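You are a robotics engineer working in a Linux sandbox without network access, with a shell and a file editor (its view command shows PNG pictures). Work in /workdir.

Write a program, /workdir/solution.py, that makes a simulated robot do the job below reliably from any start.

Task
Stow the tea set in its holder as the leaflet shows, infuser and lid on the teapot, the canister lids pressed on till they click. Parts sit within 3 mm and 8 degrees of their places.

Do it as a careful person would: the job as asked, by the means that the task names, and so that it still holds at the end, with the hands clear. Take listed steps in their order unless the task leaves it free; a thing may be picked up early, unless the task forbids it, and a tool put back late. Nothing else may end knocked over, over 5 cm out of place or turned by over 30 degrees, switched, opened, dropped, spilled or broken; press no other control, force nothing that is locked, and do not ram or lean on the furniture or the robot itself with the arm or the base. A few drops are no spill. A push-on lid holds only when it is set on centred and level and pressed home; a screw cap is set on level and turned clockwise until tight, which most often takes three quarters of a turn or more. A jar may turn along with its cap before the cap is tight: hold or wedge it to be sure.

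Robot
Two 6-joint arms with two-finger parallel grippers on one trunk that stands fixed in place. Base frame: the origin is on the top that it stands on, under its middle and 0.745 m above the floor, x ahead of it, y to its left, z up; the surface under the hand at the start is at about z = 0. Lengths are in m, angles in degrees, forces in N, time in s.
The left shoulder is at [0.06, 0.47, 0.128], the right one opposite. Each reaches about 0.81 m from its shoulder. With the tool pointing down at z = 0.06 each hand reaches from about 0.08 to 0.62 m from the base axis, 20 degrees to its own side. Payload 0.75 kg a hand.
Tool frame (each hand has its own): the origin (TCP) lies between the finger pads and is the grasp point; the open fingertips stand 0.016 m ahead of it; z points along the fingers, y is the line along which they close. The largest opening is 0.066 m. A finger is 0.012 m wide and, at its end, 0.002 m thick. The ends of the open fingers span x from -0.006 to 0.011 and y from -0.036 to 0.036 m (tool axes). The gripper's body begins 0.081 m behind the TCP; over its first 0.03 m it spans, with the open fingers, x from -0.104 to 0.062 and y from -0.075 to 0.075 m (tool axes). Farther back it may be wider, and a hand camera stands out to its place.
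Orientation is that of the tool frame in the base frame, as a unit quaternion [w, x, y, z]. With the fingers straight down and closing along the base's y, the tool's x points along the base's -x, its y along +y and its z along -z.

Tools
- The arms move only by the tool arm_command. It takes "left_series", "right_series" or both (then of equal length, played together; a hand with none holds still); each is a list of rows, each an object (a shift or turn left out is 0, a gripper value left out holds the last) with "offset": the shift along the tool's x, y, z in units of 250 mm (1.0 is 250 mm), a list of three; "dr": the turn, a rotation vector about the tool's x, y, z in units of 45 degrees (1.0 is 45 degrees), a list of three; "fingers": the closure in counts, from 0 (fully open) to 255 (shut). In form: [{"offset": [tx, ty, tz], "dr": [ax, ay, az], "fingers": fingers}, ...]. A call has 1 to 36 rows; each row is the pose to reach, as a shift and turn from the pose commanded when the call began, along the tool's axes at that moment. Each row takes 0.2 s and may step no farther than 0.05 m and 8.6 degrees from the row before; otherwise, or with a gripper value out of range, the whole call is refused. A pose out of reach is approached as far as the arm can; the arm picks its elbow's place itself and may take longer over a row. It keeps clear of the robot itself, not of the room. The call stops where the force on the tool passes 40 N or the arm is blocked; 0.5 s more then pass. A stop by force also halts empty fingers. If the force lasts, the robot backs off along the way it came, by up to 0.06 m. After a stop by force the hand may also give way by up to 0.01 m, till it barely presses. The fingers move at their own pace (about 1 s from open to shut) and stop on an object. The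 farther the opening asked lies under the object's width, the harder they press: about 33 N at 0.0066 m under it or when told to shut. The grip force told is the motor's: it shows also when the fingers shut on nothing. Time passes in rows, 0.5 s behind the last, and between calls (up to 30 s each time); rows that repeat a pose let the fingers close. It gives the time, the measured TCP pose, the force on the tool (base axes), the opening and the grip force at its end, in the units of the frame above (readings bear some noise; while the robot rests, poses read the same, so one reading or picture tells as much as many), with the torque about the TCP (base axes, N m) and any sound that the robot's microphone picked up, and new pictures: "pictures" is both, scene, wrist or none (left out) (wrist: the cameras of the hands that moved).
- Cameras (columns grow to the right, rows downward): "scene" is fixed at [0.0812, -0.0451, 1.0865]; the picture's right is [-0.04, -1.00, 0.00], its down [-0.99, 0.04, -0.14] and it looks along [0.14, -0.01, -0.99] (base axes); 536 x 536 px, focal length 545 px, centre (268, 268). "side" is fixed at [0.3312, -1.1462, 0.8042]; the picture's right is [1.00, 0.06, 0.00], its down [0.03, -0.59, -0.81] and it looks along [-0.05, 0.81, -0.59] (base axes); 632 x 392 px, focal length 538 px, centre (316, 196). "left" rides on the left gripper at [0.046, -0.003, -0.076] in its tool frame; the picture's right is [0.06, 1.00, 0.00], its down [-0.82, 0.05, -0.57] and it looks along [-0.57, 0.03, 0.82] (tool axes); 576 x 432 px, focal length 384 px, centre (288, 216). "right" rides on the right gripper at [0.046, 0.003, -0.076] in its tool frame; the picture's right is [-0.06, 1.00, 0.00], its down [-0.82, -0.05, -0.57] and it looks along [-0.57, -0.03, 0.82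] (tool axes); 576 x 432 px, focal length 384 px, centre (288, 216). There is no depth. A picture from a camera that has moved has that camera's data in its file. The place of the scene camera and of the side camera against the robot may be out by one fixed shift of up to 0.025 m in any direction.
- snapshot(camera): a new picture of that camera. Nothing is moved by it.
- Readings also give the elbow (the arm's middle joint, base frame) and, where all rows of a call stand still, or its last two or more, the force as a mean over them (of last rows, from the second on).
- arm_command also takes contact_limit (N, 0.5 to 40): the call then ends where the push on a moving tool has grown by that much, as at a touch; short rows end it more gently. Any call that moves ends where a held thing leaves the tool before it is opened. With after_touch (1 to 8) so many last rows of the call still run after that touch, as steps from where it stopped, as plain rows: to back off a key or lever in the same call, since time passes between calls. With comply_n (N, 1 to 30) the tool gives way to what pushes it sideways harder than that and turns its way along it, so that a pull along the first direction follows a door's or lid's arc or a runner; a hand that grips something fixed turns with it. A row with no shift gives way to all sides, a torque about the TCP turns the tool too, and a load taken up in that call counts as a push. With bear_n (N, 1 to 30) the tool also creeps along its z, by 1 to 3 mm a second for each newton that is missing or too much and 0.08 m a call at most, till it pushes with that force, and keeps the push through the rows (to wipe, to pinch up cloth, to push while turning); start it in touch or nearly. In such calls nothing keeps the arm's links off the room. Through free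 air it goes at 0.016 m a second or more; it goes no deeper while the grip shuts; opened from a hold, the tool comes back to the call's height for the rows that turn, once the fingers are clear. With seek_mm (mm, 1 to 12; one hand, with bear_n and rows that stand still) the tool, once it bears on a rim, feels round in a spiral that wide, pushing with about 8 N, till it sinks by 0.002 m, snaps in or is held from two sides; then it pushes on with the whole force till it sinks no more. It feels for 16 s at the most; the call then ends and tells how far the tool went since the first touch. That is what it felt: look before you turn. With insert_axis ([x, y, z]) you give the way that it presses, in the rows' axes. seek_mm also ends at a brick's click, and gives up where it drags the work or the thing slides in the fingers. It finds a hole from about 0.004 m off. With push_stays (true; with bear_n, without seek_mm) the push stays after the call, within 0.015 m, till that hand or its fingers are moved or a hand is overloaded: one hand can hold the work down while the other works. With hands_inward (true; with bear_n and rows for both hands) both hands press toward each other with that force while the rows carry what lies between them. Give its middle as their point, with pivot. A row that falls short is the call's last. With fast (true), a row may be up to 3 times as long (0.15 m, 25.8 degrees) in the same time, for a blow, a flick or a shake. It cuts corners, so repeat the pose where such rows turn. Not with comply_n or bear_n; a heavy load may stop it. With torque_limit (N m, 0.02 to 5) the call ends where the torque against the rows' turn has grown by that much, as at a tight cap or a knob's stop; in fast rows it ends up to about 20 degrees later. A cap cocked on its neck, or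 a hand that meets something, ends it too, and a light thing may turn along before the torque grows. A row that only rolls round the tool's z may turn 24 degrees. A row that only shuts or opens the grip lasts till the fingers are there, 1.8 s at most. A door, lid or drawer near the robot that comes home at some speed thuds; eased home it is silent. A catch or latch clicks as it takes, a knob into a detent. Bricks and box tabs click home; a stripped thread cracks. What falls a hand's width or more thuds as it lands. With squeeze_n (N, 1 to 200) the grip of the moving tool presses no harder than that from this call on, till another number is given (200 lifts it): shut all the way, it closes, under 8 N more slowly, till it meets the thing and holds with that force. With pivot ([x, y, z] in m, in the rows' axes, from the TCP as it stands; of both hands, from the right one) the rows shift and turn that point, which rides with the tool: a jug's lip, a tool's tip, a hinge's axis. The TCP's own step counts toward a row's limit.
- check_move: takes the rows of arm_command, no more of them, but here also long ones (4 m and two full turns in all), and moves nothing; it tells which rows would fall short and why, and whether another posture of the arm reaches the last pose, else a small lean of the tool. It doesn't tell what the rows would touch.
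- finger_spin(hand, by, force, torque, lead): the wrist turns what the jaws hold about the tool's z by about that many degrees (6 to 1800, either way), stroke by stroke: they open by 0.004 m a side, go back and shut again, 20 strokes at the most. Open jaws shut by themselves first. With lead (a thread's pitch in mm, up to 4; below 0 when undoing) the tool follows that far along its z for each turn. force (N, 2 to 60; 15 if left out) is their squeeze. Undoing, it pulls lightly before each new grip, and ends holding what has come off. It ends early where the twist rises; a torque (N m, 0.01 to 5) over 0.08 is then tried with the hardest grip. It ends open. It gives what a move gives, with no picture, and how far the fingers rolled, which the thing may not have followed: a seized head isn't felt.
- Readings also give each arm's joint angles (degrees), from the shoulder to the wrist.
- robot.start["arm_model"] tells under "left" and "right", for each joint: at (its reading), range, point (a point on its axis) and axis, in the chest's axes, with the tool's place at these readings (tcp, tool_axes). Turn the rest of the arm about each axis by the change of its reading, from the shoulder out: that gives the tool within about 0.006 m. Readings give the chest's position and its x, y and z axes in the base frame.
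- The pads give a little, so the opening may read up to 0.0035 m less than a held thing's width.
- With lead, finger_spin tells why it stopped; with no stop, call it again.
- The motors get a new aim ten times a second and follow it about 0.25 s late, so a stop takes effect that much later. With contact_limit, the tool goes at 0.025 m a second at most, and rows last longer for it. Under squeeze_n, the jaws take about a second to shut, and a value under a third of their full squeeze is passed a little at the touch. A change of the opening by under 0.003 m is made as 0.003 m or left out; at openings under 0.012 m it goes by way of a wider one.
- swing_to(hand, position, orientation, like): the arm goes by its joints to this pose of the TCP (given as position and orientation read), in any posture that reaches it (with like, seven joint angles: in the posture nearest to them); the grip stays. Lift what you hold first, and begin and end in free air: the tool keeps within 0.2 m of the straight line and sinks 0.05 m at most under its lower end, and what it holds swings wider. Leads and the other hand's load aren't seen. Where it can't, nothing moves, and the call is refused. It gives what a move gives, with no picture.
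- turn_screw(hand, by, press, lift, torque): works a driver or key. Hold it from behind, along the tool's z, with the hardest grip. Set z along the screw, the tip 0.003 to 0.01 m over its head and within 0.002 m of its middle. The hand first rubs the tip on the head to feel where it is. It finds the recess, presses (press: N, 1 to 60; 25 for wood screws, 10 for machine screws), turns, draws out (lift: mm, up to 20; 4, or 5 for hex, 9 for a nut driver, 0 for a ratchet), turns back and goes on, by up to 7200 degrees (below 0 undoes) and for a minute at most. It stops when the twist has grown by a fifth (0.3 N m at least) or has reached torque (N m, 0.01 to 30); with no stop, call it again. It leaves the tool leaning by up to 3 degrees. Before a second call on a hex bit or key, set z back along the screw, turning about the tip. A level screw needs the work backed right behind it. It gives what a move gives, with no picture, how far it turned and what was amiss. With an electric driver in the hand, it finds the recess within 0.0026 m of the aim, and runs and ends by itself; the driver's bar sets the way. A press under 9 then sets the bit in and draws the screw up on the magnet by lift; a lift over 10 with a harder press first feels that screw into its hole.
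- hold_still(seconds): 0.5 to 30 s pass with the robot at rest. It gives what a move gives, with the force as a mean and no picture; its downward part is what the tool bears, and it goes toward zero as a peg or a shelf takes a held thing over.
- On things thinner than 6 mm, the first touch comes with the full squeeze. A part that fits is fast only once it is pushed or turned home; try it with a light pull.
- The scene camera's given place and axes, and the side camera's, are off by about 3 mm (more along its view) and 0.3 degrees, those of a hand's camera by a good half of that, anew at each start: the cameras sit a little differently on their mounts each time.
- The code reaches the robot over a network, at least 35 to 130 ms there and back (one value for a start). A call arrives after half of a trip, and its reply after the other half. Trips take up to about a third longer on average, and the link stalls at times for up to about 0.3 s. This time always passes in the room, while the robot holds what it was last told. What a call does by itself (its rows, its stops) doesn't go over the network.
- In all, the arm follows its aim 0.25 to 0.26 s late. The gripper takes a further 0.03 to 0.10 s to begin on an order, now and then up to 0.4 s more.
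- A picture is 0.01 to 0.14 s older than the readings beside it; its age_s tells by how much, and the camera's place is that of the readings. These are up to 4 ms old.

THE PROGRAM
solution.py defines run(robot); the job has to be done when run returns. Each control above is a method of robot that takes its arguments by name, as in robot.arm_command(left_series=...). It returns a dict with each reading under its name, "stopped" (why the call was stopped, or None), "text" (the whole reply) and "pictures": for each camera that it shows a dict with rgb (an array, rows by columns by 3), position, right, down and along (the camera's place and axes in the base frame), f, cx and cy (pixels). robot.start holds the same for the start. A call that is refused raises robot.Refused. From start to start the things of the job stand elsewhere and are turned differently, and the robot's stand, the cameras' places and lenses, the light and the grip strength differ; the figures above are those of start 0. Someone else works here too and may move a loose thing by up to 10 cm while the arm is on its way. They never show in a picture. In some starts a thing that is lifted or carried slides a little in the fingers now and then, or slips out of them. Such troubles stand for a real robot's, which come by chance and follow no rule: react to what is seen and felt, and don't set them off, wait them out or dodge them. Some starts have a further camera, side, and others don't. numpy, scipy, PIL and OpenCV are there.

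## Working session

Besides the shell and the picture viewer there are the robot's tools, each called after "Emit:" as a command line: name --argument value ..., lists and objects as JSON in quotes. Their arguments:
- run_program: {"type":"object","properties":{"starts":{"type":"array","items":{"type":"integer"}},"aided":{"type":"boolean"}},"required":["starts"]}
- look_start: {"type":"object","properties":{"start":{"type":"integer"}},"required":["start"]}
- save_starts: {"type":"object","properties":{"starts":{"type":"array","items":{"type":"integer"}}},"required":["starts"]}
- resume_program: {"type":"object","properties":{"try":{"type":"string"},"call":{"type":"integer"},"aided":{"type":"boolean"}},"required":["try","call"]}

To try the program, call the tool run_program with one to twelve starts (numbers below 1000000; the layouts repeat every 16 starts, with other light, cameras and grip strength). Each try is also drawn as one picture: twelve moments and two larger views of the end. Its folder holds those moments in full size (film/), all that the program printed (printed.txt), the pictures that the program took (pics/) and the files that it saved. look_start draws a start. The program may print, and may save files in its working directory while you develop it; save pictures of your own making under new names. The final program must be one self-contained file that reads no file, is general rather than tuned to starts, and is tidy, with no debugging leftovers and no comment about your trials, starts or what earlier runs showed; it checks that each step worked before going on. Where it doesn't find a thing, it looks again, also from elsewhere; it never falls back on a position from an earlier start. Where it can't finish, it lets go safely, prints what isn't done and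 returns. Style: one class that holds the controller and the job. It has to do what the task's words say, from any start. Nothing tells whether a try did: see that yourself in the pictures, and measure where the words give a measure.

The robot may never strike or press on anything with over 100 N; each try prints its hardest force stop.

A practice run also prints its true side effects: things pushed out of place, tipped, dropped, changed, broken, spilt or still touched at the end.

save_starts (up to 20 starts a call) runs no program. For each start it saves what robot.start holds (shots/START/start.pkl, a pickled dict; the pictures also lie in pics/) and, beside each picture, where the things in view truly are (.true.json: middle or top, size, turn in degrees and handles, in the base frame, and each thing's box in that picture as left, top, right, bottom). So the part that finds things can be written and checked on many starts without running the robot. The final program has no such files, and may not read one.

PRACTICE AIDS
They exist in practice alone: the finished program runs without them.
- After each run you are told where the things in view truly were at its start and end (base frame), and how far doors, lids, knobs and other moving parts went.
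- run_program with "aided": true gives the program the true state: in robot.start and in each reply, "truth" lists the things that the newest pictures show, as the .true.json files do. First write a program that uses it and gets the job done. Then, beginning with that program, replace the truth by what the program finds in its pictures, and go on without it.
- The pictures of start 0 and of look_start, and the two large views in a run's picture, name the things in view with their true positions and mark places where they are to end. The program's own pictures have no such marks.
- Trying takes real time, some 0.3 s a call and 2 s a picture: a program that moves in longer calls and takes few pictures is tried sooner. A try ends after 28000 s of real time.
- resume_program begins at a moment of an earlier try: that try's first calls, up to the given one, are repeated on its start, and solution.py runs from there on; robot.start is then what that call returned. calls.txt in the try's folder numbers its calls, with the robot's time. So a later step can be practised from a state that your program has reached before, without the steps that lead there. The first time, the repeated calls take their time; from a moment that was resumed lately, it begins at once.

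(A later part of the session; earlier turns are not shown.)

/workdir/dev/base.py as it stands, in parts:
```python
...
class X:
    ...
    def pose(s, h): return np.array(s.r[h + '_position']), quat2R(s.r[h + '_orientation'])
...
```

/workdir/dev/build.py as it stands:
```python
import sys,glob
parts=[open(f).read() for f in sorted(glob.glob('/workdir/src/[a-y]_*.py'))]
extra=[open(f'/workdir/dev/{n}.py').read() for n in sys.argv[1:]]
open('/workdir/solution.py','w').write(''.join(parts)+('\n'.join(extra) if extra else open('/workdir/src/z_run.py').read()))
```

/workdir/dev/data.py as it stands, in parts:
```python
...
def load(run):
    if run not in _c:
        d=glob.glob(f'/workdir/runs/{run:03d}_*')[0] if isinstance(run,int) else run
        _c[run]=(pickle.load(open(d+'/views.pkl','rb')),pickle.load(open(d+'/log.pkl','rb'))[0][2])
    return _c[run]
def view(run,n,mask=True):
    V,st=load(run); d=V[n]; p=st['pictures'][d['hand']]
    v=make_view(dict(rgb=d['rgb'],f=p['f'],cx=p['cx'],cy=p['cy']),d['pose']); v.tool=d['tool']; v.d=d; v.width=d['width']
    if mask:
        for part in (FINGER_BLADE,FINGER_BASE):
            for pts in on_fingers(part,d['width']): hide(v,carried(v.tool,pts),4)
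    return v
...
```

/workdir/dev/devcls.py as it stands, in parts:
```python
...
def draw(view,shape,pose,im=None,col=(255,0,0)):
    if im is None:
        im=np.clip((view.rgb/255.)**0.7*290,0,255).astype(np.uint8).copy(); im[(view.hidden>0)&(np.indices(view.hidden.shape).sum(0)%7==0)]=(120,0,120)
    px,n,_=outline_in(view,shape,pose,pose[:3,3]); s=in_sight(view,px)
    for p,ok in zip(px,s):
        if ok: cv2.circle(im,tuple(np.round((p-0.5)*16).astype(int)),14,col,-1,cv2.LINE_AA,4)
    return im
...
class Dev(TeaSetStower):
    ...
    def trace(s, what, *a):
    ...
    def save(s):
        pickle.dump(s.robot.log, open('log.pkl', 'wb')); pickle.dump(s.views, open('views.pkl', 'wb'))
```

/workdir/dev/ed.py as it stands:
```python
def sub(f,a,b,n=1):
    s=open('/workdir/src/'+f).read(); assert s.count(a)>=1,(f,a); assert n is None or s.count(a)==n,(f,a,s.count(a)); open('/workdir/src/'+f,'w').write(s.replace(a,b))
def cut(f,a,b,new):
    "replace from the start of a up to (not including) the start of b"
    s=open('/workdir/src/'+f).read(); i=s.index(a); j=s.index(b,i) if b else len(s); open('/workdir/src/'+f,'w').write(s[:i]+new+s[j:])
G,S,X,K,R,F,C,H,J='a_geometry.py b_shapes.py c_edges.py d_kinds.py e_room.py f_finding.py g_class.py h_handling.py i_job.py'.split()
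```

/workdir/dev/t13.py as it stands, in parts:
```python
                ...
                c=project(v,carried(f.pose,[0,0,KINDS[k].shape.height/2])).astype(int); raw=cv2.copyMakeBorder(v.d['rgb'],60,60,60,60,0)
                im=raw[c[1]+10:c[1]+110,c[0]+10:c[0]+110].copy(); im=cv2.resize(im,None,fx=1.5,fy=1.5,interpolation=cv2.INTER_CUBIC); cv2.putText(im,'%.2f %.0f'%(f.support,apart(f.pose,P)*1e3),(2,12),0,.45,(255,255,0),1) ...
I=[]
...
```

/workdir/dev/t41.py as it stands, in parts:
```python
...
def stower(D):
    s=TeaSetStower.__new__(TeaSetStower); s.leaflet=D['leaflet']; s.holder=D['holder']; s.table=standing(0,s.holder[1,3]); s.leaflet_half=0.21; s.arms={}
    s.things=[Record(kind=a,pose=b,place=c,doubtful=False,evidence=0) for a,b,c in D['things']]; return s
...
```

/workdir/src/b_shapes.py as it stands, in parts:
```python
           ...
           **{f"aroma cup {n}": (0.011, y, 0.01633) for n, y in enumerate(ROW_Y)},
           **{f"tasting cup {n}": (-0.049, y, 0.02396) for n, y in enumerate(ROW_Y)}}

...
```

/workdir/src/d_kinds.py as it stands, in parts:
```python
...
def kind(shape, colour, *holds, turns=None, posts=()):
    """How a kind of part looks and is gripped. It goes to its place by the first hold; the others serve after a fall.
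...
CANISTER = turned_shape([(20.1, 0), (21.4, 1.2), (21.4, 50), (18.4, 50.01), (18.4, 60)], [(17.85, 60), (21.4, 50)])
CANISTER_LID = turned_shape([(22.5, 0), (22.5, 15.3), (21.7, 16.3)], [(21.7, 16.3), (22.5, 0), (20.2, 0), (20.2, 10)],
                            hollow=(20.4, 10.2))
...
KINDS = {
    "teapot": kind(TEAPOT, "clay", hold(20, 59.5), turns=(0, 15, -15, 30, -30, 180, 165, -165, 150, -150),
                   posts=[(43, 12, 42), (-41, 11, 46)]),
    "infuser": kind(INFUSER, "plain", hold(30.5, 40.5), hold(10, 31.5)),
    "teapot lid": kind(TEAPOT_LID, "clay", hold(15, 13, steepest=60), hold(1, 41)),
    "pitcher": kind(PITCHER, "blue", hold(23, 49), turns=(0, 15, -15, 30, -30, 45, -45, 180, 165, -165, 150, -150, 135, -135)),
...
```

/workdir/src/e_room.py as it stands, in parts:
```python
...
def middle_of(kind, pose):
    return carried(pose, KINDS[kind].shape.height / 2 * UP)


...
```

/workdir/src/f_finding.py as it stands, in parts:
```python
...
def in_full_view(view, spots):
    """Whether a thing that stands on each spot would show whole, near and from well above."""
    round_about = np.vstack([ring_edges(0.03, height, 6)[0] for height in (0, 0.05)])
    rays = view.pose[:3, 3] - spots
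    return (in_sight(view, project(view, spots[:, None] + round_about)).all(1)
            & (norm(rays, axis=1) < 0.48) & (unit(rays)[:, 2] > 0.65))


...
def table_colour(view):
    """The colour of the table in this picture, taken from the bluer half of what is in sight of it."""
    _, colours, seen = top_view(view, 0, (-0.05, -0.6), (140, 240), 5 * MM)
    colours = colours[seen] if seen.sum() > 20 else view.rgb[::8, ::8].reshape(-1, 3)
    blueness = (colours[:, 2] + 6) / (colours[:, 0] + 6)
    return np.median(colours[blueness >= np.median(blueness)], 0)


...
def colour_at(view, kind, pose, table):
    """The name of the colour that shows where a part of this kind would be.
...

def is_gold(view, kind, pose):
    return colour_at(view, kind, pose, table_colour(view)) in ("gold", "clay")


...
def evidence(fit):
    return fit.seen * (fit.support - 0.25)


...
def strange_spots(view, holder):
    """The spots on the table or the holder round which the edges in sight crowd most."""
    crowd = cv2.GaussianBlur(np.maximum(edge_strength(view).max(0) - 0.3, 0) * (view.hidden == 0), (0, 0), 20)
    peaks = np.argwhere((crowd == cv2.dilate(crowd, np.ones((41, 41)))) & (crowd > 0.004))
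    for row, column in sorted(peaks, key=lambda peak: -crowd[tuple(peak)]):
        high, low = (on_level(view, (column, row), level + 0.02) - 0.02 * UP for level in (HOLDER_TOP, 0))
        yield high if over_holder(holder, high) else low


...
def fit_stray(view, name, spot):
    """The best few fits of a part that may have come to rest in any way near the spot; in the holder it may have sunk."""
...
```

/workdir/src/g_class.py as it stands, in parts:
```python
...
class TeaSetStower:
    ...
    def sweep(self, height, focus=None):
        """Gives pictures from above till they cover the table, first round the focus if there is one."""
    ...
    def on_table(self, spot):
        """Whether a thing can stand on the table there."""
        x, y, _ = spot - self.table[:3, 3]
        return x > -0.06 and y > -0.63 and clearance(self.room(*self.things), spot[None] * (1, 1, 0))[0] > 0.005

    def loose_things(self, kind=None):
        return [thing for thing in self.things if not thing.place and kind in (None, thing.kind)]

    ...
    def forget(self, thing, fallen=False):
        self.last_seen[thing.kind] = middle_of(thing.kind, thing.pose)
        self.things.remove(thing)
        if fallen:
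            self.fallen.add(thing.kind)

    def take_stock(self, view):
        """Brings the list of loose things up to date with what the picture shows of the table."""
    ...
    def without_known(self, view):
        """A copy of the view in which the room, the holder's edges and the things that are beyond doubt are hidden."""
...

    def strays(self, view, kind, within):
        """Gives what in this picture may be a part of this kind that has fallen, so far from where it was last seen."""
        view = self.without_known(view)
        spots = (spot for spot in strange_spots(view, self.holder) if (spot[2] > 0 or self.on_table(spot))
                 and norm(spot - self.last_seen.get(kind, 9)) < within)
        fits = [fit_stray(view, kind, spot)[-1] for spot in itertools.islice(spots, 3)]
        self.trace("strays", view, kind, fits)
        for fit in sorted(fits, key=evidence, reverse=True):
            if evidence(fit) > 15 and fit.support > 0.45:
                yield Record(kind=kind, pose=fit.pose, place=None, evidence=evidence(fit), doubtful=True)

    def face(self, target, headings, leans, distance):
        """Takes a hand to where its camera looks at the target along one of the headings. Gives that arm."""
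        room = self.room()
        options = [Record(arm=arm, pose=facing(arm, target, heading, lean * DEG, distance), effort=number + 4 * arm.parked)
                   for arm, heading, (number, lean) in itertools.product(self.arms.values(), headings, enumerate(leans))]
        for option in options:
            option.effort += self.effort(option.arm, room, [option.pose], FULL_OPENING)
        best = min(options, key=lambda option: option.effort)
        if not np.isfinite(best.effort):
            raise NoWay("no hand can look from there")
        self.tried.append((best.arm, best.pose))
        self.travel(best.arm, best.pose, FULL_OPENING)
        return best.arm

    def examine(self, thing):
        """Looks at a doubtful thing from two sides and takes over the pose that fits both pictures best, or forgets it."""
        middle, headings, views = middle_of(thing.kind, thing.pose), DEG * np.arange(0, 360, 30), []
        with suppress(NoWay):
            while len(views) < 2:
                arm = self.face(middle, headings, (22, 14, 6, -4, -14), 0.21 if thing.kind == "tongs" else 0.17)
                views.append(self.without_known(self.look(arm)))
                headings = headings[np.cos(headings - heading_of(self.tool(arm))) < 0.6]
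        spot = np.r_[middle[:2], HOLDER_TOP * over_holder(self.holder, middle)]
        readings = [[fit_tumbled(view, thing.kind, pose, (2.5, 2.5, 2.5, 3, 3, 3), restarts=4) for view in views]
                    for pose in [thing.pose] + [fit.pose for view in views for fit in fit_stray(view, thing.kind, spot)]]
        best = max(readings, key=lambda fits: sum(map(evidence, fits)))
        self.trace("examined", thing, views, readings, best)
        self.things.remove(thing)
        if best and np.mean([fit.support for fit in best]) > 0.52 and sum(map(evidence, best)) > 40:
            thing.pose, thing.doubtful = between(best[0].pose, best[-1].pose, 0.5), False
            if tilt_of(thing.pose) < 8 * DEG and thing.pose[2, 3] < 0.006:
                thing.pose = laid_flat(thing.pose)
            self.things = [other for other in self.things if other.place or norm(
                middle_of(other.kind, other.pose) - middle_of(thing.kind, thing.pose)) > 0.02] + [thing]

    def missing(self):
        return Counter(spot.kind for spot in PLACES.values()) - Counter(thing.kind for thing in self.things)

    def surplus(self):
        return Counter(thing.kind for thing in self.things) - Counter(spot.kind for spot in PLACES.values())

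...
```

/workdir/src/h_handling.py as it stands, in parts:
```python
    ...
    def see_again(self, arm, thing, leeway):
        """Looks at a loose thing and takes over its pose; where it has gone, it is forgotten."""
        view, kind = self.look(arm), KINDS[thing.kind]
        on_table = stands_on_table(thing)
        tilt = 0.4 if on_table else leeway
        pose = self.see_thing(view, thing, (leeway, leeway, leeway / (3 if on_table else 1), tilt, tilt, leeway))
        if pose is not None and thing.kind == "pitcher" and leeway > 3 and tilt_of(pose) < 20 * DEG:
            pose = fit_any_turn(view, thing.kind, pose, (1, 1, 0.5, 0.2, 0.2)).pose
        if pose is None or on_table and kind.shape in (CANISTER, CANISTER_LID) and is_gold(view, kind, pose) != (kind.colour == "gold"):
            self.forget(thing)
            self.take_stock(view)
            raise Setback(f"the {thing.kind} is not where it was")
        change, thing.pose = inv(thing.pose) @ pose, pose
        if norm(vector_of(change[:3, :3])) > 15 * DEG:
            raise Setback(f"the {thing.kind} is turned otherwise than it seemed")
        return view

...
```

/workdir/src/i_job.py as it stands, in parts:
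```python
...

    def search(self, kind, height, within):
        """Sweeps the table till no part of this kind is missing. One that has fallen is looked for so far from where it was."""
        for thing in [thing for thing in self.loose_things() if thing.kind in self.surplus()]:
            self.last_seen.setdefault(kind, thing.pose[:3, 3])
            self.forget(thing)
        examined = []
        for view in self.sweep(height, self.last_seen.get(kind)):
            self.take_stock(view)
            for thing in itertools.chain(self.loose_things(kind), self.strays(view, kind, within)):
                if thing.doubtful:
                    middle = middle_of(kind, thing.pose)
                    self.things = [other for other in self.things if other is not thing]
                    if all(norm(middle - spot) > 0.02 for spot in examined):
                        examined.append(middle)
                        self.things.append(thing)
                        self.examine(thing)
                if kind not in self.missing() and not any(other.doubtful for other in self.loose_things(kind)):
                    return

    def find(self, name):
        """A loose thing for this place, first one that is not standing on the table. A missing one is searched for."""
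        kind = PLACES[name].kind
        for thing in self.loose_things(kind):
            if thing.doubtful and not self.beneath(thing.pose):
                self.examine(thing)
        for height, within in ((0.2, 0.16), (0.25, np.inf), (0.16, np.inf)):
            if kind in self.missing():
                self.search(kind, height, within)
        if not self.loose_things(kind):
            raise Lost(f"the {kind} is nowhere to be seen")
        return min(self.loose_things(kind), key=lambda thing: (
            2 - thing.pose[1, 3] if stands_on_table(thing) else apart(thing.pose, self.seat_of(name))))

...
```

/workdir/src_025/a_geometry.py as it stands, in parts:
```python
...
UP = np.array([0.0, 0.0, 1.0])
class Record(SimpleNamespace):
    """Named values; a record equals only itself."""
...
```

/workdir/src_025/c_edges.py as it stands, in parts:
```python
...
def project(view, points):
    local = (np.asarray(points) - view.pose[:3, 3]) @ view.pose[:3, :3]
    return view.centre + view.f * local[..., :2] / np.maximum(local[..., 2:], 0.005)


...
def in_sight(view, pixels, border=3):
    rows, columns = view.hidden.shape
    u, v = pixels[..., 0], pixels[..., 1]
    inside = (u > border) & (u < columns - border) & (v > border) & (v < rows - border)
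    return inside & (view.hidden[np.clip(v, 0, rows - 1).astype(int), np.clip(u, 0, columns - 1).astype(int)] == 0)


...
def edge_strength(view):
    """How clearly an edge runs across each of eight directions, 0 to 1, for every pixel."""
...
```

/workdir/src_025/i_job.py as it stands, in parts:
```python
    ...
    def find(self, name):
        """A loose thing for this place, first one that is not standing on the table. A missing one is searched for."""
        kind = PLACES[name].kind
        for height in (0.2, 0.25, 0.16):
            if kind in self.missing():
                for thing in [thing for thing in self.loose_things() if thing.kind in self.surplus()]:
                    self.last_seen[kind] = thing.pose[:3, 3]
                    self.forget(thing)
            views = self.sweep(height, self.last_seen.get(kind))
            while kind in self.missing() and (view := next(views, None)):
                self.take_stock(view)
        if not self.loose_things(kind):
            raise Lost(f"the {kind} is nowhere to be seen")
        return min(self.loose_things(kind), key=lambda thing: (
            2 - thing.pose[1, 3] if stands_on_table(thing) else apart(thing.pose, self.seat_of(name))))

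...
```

View /workdir/v/a.png

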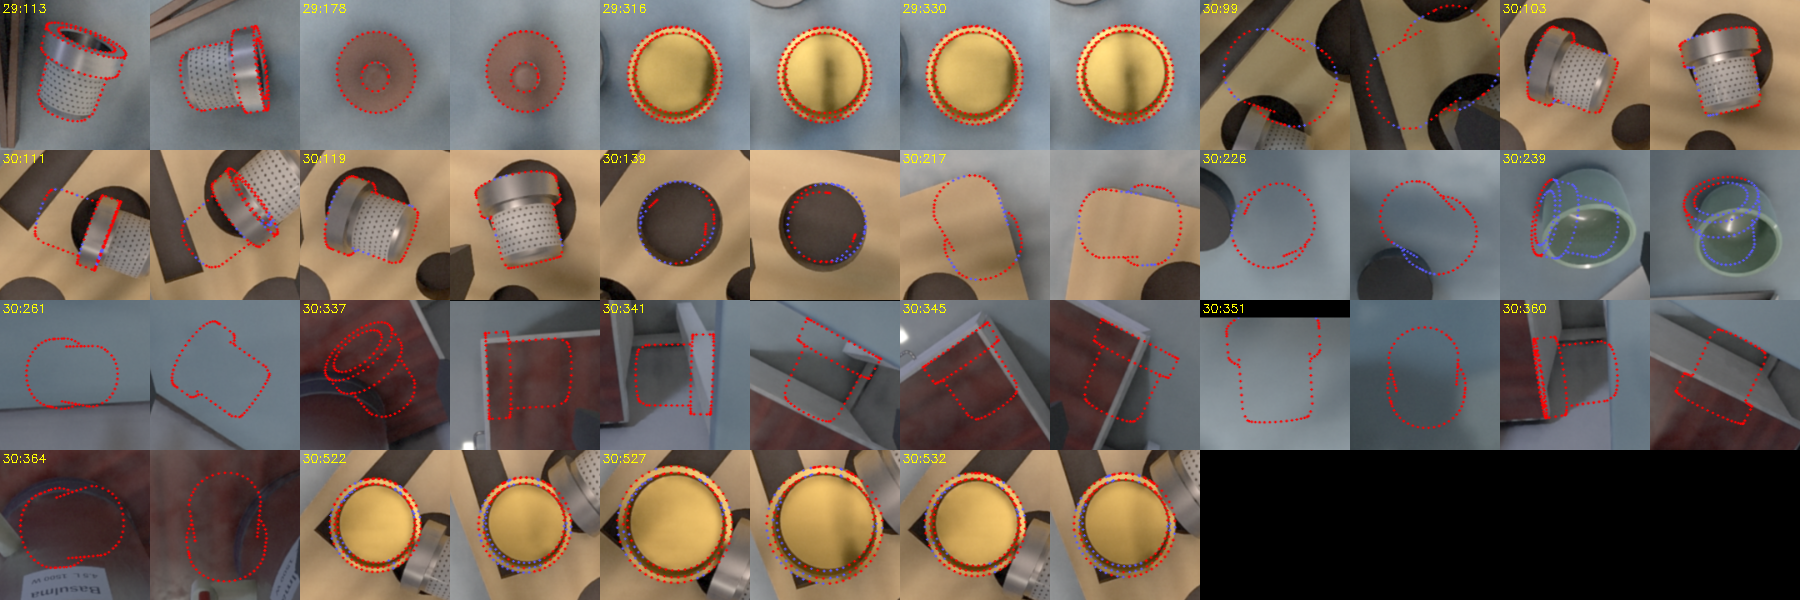

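```bash
cd /workdir/dev; cat > e84.py <<'E'
from ed import *
sub(C,'''> 0.52 and sum(map(evidence, best)) > 40:''','''> 0.6 and sum(map(evidence, best)) > 35:''')
E
python e84.py; cd ..; python dev/build.py; cd dev; cat > t43.py <<'E'
from t41 import *
d='/workdir/runs/026_start29'; V,_=load(d); c=np.array([.455,.431,.023]); tiles=[]
for n in sorted(V):
    if 705<n<825 and V[n].get('sweep'):
        v=view(d,n); px=project(v,c)
        if not in_sight(v,px[None])[0]: continue
        s=stower(v.d); s.last_seen={}; w=s.without_known(v)
        crowd=cv2.GaussianBlur(np.maximum(edge_strength(w).max(0)-0.3,0)*(w.hidden==0),(0,0),20)
        sp=list(strange_spots(w,s.holder)); f=fit_stray(w,'tasting cup',c*(1,1,0))[-1]
        print(n,px.round(),'full',in_full_view(v,c[None]*(1,1,0)),'hid',w.hidden[int(px[1]),int(px[0])],'crowd %.4f'%crowd[int(px[1]),int(px[0])],[(int(norm((p-c)[:2])*1e3),bool(p[2]>0 or s.on_table(p))) for p in sp],'%.2f %.0f'%(f.support,evidence(f)))
        im=draw(w,KINDS['tasting cup'].shape,f.pose,scale=1); im[(w.hidden>0)&(np.indices(w.hidden.shape).sum(0)%7==0)]=(120,0,120)
        for p in sp: cv2.circle(im,tuple(project(v,p+0.02*UP).astype(int)),8,(255,255,0),2)
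        tiles.append(im)
tiles=tiles[:6]
while len(tiles)%3: tiles.append(0*tiles[0])
Image.fromarray(np.vstack([np.hstack(tiles[i:i+3]) for i in range(0,len(tiles),3)])).save('/workdir/v/a.png')
E
python t43.py
```

```text
725 [343. 361.] full [ True] hid 0 crowd 0.0449 [(310, True), (25, True), (308, True), (204, True), (193, True), (252, True), (322, True)] 0.90 46
737 [245. 320.] full [ True] hid 0 crowd 0.0425 [(279, True), (22, True), (293, True), (251, True), (239, True), (307, True)] 0.92 45
761 [363. 150.] full [False] hid 0 crowd 0.0290 [(209, True), (18, True), (240, True), (316, True), (310, True), (420, True), (250, True), (357, True)] 0.74 44
783 [338. 284.] full [ True] hid 0 crowd 0.0724 [(23, True), (248, True), (262, True), (340, True), (271, True), (265, True)] 0.68 27
787 [227. 352.] full [ True] hid 0 crowd 0.0670 [(24, True), (219, True), (338, True), (308, True), (245, True)] 0.73 34
```

View /workdir/v/a.png

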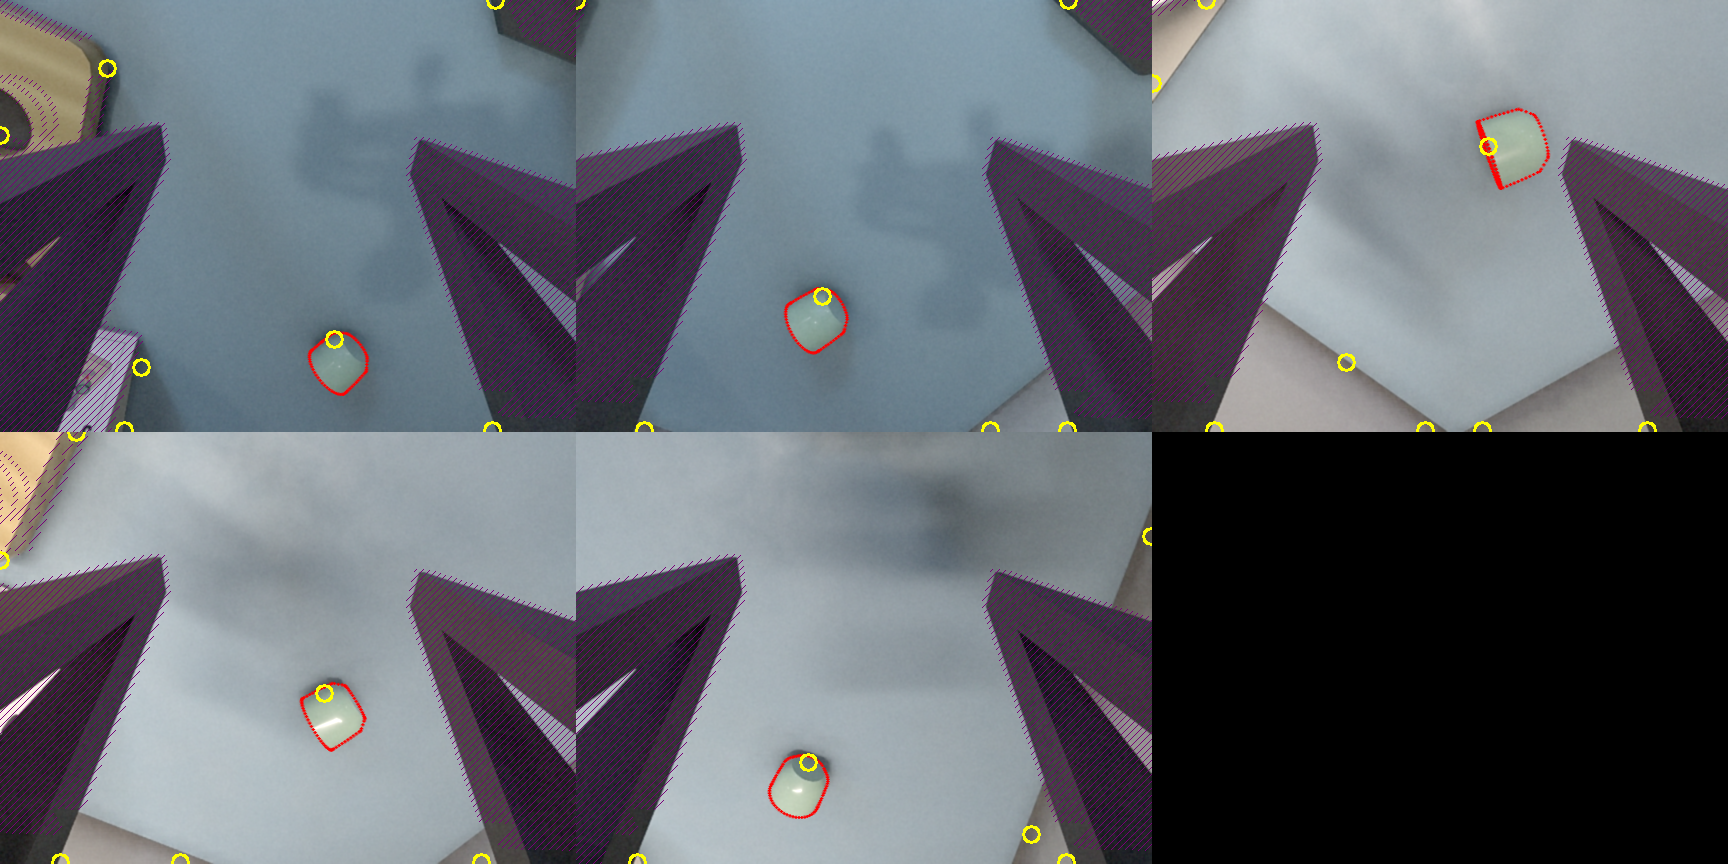

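```bash
cd /workdir/dev; cat > e85.py <<'E'
from ed import *
sub(F,'''def is_gold(view, kind, pose):
    return colour_at(view, kind, pose, table_colour(view)) in ("gold", "clay")
''','''def colour_fits(view, kind, pose):
    """Tells the black canister and its lid from the gold ones, which have the same shapes."""
    return kind.shape not in (CANISTER, CANISTER_LID) or (
        (colour_at(view, kind, pose, table_colour(view)) in ("gold", "clay")) == (kind.colour == "gold"))
''')
sub(H,'''        if pose is None or on_table and kind.shape in (CANISTER, CANISTER_LID) and is_gold(view, kind, pose) != (kind.colour == "gold"):''','''        if pose is None or on_table and not colour_fits(view, kind, pose):''')
sub(F,'''    peaks = np.argwhere((crowd == cv2.dilate(crowd, np.ones((41, 41)))) & (crowd > 0.004))
''','''    peaks = np.argwhere(((crowd == cv2.dilate(crowd, np.ones((41, 41)))) & (crowd > 0.004))[10:-10, 10:-10]) + 10
''')
cut(C,'    def strays(','    def face(','''    def strays(self, view, kind):
        """Gives what in this picture may be a fallen part of this kind, the likeliest first."""
        view = self.without_known(view)
        spots = (spot for spot in strange_spots(view, self.holder) if spot[2] > 0 or self.on_table(spot))
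        fits = [fit_stray(view, kind, spot)[-1] for spot in itertools.islice(spots, 3)]
        self.trace("strays", view, kind, fits)
        for fit in sorted(fits, key=evidence, reverse=True):
            if evidence(fit) > 13 and fit.support > 0.52:
                yield Record(kind=kind, pose=fit.pose, place=None, evidence=evidence(fit), doubtful=True)

''')
sub(C,'''        if best and np.mean([fit.support for fit in best]) > 0.6 and sum(map(evidence, best)) > 35:
''','''        if (sum(map(evidence, best)) > 35 and np.mean([fit.support for fit in best]) > 0.6
                and any(colour_fits(view, KINDS[thing.kind], fit.pose) for view, fit in zip(views, best))):
''')
cut(J,'    def search(','    def find(','''    def search(self, kind, height):
        """Sweeps the table till no part of this kind is missing. Once a thing has fallen, any may lie on its side."""
        for thing in [thing for thing in self.loose_things() if thing.kind in self.surplus()]:
            self.last_seen.setdefault(kind, thing.pose[:3, 3])
            self.forget(thing)
        examined = []
        for view in self.sweep(height, self.last_seen.get(kind)):
            self.take_stock(view)
            for thing in itertools.chain(self.loose_things(kind), self.strays(view, kind) if self.fallen else ()):
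                if thing.doubtful:
                    middle = middle_of(kind, thing.pose)
                    self.things = [other for other in self.things if other is not thing]
                    if all(norm(middle - spot) > 0.02 for spot in examined):
                        examined.append(middle)
                        self.things.append(thing)
                        self.examine(thing)
                if kind not in self.missing() and not any(other.doubtful for other in self.loose_things(kind)):
                    return
        self.fallen.add(kind)

''')
sub(J,'''        for height, within in ((0.2, 0.16), (0.25, np.inf), (0.16, np.inf)):
            if kind in self.missing():
                self.search(kind, height, within)''','''        for height in (0.2, 0.25, 0.16):
            if kind in self.missing():
                self.search(kind, height)''')
E
python e85.py; cd ..; python dev/build.py devcls x_drop; python -c "import solution"
```

```text
(no output)
```

Emit:
run_program --starts '[29,30]' --aided true

```text
start 29: the program ran to its end; ended at 1353 s after 693 calls; force stops 0; side effects: none; picture: runs/027_start29/film.png
truly, at the start (base frame, m): tea set holder middle [0.357, 0.012, 0.015], turned -95.0 degrees; tasting cup middle [0.324, 0.378, 0.018], turned 160.0 degrees; aroma cup middle [0.084, 0.083, 0.025], turned 45.0 degrees; tasting cup middle [0.064, 0.306, 0.018], turned -174.0 degrees; aroma cup middle [0.099, -0.154, 0.025], turned -17.0 degrees; tasting cup middle [0.332, -0.229, 0.018], turned -71.0 degrees; aroma cup middle [0.469, -0.211, 0.025], turned -177.0 degrees; tasting cup middle [0.16, -0.071, 0.018], turned 16.0 degrees; aroma cup middle [0.186, -0.362, 0.025], turned 108.0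 degrees; clay teapot middle [0.433, 0.27, 0.023], turned -108.0 degrees; tea infuser middle [0.339, 0.287, 0.019], turned -93.0 degrees; teapot lid middle [0.223, 0.394, 0.013], turned 24.0 degrees; tea pitcher middle [0.162, 0.032, 0.03], turned -163.0 degrees; black tea canister middle [0.128, -0.275, 0.03], turned -103.0 degrees; gold tea canister middle [0.532, -0.273, 0.03], turned 169.0 degrees; pair of tea tongs middle [0.154, 0.201, 0.008], turned 113.0 degrees
truly, at the end (base frame, m): tea set holder middle [0.357, 0.012, 0.015], turned -95.0 degrees; tasting cup middle [0.311, 0.053, 0.034], turned 43.0 degrees; aroma cup middle [0.377, 0.121, 0.037], turned -78.0 degrees; tasting cup middle [0.299, -0.094, 0.034], turned -28.0 degrees; aroma cup middle [0.365, -0.024, 0.037], turned 13.0 degrees; tasting cup middle [0.332, -0.229, 0.018], turned -71.0 degrees; aroma cup middle [0.469, -0.211, 0.025], turned -177.0 degrees; tasting cup middle [0.16, -0.071, 0.018], turned 16.0 degrees; aroma cup middle [0.186, -0.362, 0.025], turned 108.0 degrees; clay teapot middle [0.435, 0.052, 0.035], turned -94.0 degrees; tea infuser middle [0.435, 0.054, 0.048], turned 86.0 degrees; teapot lid middle [0.436, 0.054, 0.073], turned 84.0 degrees; tea pitcher middle [0.429, -0.044, 0.042], turned -93.0 degrees; black tea canister middle [0.128, -0.275, 0.03], turned -103.0 degrees; gold tea canister middle [0.423, -0.123, 0.042], turned -165.0 degrees; pair of tea tongs middle [0.262, 0.021, 0.032], turned -95.0 degrees

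start 30: the program ran to its end; ended at 1639 s after 648 calls; force stops 0; side effects: none; picture: runs/027_start30/film.png
truly, at the start (base frame, m): tea set holder middle [0.357, 0.108, 0.015], turned -99.0 degrees; tasting cup middle [0.243, 0.495, 0.018], turned -119.0 degrees; aroma cup middle [0.157, 0.308, 0.025], turned -152.0 degrees; tasting cup middle [0.474, 0.509, 0.018], turned -30.0 degrees; aroma cup middle [0.106, 0.206, 0.025], turned -32.0 degrees; tasting cup middle [0.343, -0.353, 0.018], turned -37.0 degrees; aroma cup middle [0.107, -0.111, 0.025], turned -170.0 degrees; tasting cup middle [0.551, -0.168, 0.018], turned -127.0 degrees; aroma cup middle [0.169, -0.331, 0.025], turned 145.0 degrees; clay teapot middle [0.414, 0.394, 0.023], turned 41.0 degrees; tea infuser middle [0.233, 0.349, 0.019], turned -98.0 degrees; teapot lid middle [0.266, 0.419, 0.013], turned -156.0 degrees; tea pitcher middle [0.354, -0.139, 0.03], turned 86.0 degrees; black tea canister middle [0.203, -0.14, 0.03], turned -149.0 degrees; gold tea canister middle [0.436, -0.163, 0.03], turned 175.0 degrees; pair of tea tongs middle [0.138, 0.015, 0.008], turned 64.0 degrees
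truly, at the end (base frame, m): tea set holder middle [0.357, 0.108, 0.015], turned -99.0 degrees; tasting cup middle [0.291, 0.006, 0.034], turned 24.0 degrees; aroma cup middle [0.353, 0.293, 0.016], turned -100.0 degrees; tasting cup middle [0.314, 0.152, 0.034], turned -171.0 degrees; aroma cup middle [0.386, 0.215, 0.037], turned 4.0 degrees; tasting cup middle [0.343, -0.353, 0.018], turned -37.0 degrees; aroma cup middle [0.107, -0.111, 0.025], turned -170.0 degrees; tasting cup middle [0.551, -0.168, 0.018], turned -127.0 degrees; aroma cup middle [0.169, -0.331, 0.025], turned 145.0 degrees; clay teapot middle [0.44, 0.14, 0.035], turned -101.0 degrees; tea infuser middle [0.441, 0.144, 0.048], turned 170.0 degrees; teapot lid middle [0.441, 0.144, 0.073], turned 148.0 degrees; tea pitcher middle [0.424, 0.045, 0.042], turned -99.0 degrees; black tea canister middle [0.203, -0.14, 0.03], turned -149.0 degrees; gold tea canister middle [0.41, -0.033, 0.042], turned -179.0 degrees; pair of tea tongs middle [0.263, 0.124, 0.032], turned -100.0 degrees
Gave up a step: no hand can take the aroma cup to its place.
```

```bash
cd /workdir; cat > dev/sd.sh <<'E'
for d in /workdir/runs/$1*; do echo "== ${d##*/}"; grep -E "DROP|RESULT.*False|EXAM|SETBACK|ASIDE|Trace|heard: [^s]" $d/dbg.txt | sed 's/; the commanded pose.*//; s/(the readings.*//; s/stopped in row.*hand)://; s/===== //; s/ cpu.*//; s/\[[0-9]*, [0-9]*\] //' | tr -s ' ' | cut -c1-${2:-165} | awk '{k=$0; sub(/^ *[0-9#]+ +[0-9.]+ /,"",k); k=substr(k,1,34); c[k]++; if(c[k]<=2) print}' ; done
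E
sh dev/sd.sh 027
```

```text
== 027_start29
>>>>> DROP infuser on table tilt 77 [235.84 248.84 53.22]
 109 188.7 EXAMINED infuser ['[170. 216. 18.] t176 0.80/22', '[170. 216. 19.] t177 0.65/16'] {0: 30, 90: 26, 60: 26, 180: 39} TRUE [171. 216. 19.] t180
 109 188.7 PLAN infuser [169.12 216.72 37.4 ] left effort 20.4 lean 137 ASIDE [0.08 0.15] t90 hold 1
 133 260.4 EXAMINED infuser ['[ 99. 150. 16.] t80 0.76/40', '[ 99. 150. 18.] t80 0.72/32'] {90: 72, 30: 18, 60: 35} TRUE [ 99. 152. 18.] t81
 133 260.4 PLAN infuser [ 80.1 150.27 13.65] left effort 14.8 lean 39 ASIDE [0.28 0.24] t0 hold 0
>>>>> DROP teapot lid on table tilt 76 [245.71 246.24 56.9 ]
 194 368.3 EXAMINED teapot lid ['[230. 241. 13.] t0 0.83/35', '[230. 241. 13.] t0 0.78/31'] {0: 66, 30: 17, 90: 17, 180: 29, 120: 13} TRUE [231. 243. 13.] t0
>>>>> DROP pitcher on table tilt 80 [384.27 266.66 53.76]
 241 449.3 EXAMINED pitcher ['[355. 220. 25.] t87 0.70/33', '[358. 221. 24.] t90 0.75/40'] {90: 73, 0: 9, 60: 29, 120: 23, 30: 14, 180: 18} TRUE [359. 222. 24.] t91
 241 449.3 PLAN pitcher [372.16 246.08 24.16] left effort 25.1 lean 60 ASIDE [0.12 0.02] t0 hold 0
>>>>> DROP gold lid on table tilt 87 [ 197.38 -255.94 58.64]
 326 612.8 EXAMINED gold lid ['[ 247. -252. 8.] t179 0.66/58', '[ 247. -251. 8.] t180 0.73/64'] {0: 84, 90: 22, 60: 23, 120: 19, 180: 122} 
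 326 612.8 PLAN gold lid [ 246.73 -251.28 15.98] right effort 24.5 lean 130 ASIDE [0.12 0.01] t90 hold 0
 350 682.5 EXAMINED gold lid ['[114. 14. 23.] t91 0.73/64', '[114. 14. 22.] t90 0.62/41'] {90: 105, 30: 23, 180: 21, 0: 25, 60: 29} 
 350 682.5 PLAN gold lid [117.71 6.94 22.7 ] left effort 17.4 lean 67 ASIDE [0.12 0.02] t30 hold 0
 375 752.9 EXAMINED gold lid ['[115. 15. 8.] t0 0.86/51', '[116. 15. 9.] t1 0.81/46'] {0: 97, 60: 12, 90: 23, 120: 11, 180: 88, 30: 12} 
>>>>> DROP aroma cup on table tilt 97 [351.41 280.65 48.84]
 425 849.6 EXAMINED aroma cup ['[320. 300. 15.] t88 0.86/65', '[319. 299. 14.] t87 0.86/63'] {90: 128, 60: 12, 150: 9, 120: 6} TRUE [321. 301. 16.] t88
 425 849.6 PLAN aroma cup 0 [334.14 279.09 13.16] left effort 40.4 lean 60 ASIDE [0.4 0.33] t0 hold 1
>>>>> DROP aroma cup on table tilt 94 [ 393.78 -300.63 48.15]
 488 979.5 EXAMINED aroma cup ['[ 360. -308. 15.] t88 0.78/57', '[ 360. -308. 15.] t88 0.80/58'] {90: 115, 60: 12, 120: 3, 150: 10} TRUE [ 361. -307. 16.] t88
 488 979.5 PLAN aroma cup 2 [ 384.74 -306.43 14.29] right effort 20.2 lean 46 ASIDE [ 0.16 -0.15] t0 hold 0
>>>>> DROP tasting cup on table tilt 90 [300.79 283.86 60.3 ]
 553 1093.7 EXAMINED tasting cup ['[308. 317. 17.] t0 0.83/80', '[308. 317. 18.] t0 0.80/75'] {0: 154, 90: 40, 30: 33, 60: 31, 180: 69} TRUE [309. 319. 18.] t0
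>>>>> DROP tasting cup on table tilt 57 [363.43 253.9 44.5 ]
 595 1170.5 EXAMINED tasting cup ['[363. 258. 18.] t0 0.85/82', '[364. 259. 18.] t0 0.81/76'] {0: 157, 120: 27, 90: 37, 60: 28, 180: 68} TRUE [365. 260. 18.] t0
>>>>> DROP tongs on table tilt 55 [389.84 326.76 42.72]
 640 1249.1 EXAMINED tongs ['[399. 310. 7.] t89 0.93/109', '[399. 309. 9.] t89 0.97/51'] {0: 80, 90: 160} TRUE [403. 312. 8.] t90
 640 1249.1 PLAN tongs [402.94 302.61 7.79] left effort 20.4 lean 90 ASIDE [0.1 0.15] t30 hold 1
 664 1300.9 EXAMINED tongs ['[ 82. 155. 8.] t1 0.85/71', '[ 82. 152. 8.] t1 0.98/118'] {0: 189, 90: 112} TRUE [ 83. 153. 8.] t0
== 027_start30
>>>>> DROP infuser on holder tilt 60 [334.39 108.83 77.95]
 109 213.3 EXAMINED infuser ['[308. 83. 42.] t108 0.82/27', '[309. 83. 41.] t108 0.77/48'] {120: 75, 60: 29, 90: 37, 30: 26} TRUE [312. 81. 41.] t108
 109 213.3 PLAN infuser [325.61 89.09 47.21] left effort 17.1 lean 67 ASIDE [0.1 0.1] t30 hold 1
 134 290.9 EXAMINED infuser ['[ 84. 117. 18.] t81 0.81/68', '[ 84. 117. 18.] t81 0.76/62'] {90: 130, 30: 26, 60: 54} TRUE [ 87. 115. 18.] t81
 134 290.9 PLAN infuser [ 95.82 102.65 15.07] left effort 15.6 lean 46 ASIDE [0.17 0.15] t0 hold 0
>>>>> DROP teapot lid on holder tilt 39 [305.48 39.19 61.35]
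 200 412.8 EXAMINED teapot lid ['[304. 38. 44.] t0 0.85/27', '[303. 38. 43.] t0 0.78/22'] {0: 48, 60: 20, 30: 24, 90: 27, 180: 41, 150: 24} TRUE [308. 36. 43.] t0
>>>>> DROP pitcher on table tilt 58 [ 457.73 -220.17 37.79]
 247 510.2 EXAMINED pitcher ['[ 403. -251. 24.] t91 0.65/45', '[ 403. -252. 24.] t93 0.59/30'] {90: 75, 0: 8, 180: 15, 120: 5, 60: 12, 150: 9} TRUE [ 406. -254. 24.]
 247 510.2 PLAN pitcher [ 420.37 -226.69 24.64] right effort 27.7 lean 60 ASIDE [0.1 0.12] t0 hold 0
 271 584.5 SETBACK the pitcher is turned otherwise than it seemed
>>>>> DROP gold lid on table tilt 51 [ 420.14 -303.68 41.17]
 341 692.8 EXAMINED gold lid ['[ 426. -306. 8.] t0 0.69/36', '[ 426. -306. 8.] t0 0.80/46'] {0: 82, 120: 0, 60: 7, 90: 19, 180: 80, 30: 6} 
>>>>> DROP aroma cup on table tilt 63 [321.4 394.76 45.26]
 389 780.6 EXAMINED aroma cup ['[359. 419. 15.] t89 0.88/39', '[359. 418. 15.] t88 0.84/35'] {90: 74, 120: 10, 30: 1, 150: 11, 60: 20} TRUE [364. 417. 16.] t88
 389 780.6 PLAN aroma cup 0 [337.68 405.22 14.13] left effort 19.3 lean 60 ASIDE [0.1 0.09] t0 hold 0
>>>>> DROP aroma cup on table tilt 92 [391.06 318.3 49.15]
 457 925.1 EXAMINED aroma cup ['[348. 294. 15.] t87 0.86/54', '[347. 296. 16.] t85 0.79/35'] {90: 90, 30: 6, 60: 22, 180: 20, 120: 20} TRUE [353. 293. 16.] t88
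 457 925.1 SETBACK no hand can take the aroma cup to its place
 462 964.6 EXAMINED aroma cup ['[349. 295. 15.] t87 0.82/51', '[348. 295. 15.] t88 0.81/51'] {90: 102, 120: 9, 60: 7, 150: 12} TRUE [353. 293. 16.] t88
 462 964.6 SETBACK no hand can take the aroma cup to its place
 467 1006.9 EXAMINED aroma cup ['[349. 295. 14.] t87 0.66/35', '[348. 295. 16.] t88 0.88/35'] {90: 69, 60: 15, 150: 10, 120: 8} TRUE [353. 293. 16.] t88
 472 1053.8 EXAMINED aroma cup ['[349. 295. 15.] t89 0.56/24', '[348. 296. 16.] t89 0.91/40'] {90: 64, 60: 12, 120: 11, 150: 9} TRUE [353. 293. 16.] t88
 485 1153.9 EXAMINED aroma cup ['[348. 295. 15.] t89 0.55/17', '[348. 295. 15.] t90 0.87/40'] {90: 57, 60: 16, 150: 9, 120: 10} TRUE [353. 293. 16.] t88
 490 1194.5 EXAMINED aroma cup ['[348. 296. 16.] t90 0.81/27', '[348. 295. 15.] t90 0.84/35'] {90: 62, 60: 25, 120: 23} TRUE [353. 293. 16.] t88
 495 1234.2 EXAMINED aroma cup ['[348. 295. 15.] t90 0.80/37', '[348. 295. 15.] t87 0.78/43'] {90: 80, 120: 30, 60: 41} TRUE [353. 293. 16.] t88
 500 1278.2 EXAMINED aroma cup ['[349. 296. 17.] t90 0.89/31', '[348. 295. 17.] t89 0.85/25'] {90: 55, 120: 15, 150: 14, 60: 16} TRUE [353. 293. 16.] t88
 505 1319.8 EXAMINED aroma cup ['[349. 295. 14.] t87 0.87/57', '[348. 295. 15.] t88 0.95/32'] {90: 89, 60: 33, 120: 23, 180: 20, 30: 15} TRUE [353. 293. 16.] t88
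<<<<< RESULT aroma cup 2 False
>>>>> DROP tasting cup on holder tilt 56 [338.47 144.81 67.27]
 526 1402.0 EXAMINED tasting cup ['[338. 145. 48.] t0 0.87/59', '[338. 145. 49.] t0 0.89/60'] {0: 119, 180: 44} TRUE [342. 142. 48.] t0
>>>>> DROP tasting cup on table tilt 69 [415.53 337.99 56.3 ]
 571 1485.7 EXAMINED tasting cup ['[406. 336. 18.] t0 0.85/82', '[406. 336. 18.] t0 0.76/70'] {0: 151, 30: 19, 120: 27, 60: 25, 180: 68, 90: 24} TRUE [411. 334. 18.]
>>>>> DROP tongs on holder tilt 52 [249.24 130.13 67.65]
 620 1577.4 EXAMINED tongs ['[253. 138. 39.] t1 0.94/45', '[253. 140. 38.] t2 0.97/68'] {0: 112, 90: 46} TRUE [256. 138. 38.] t0
```

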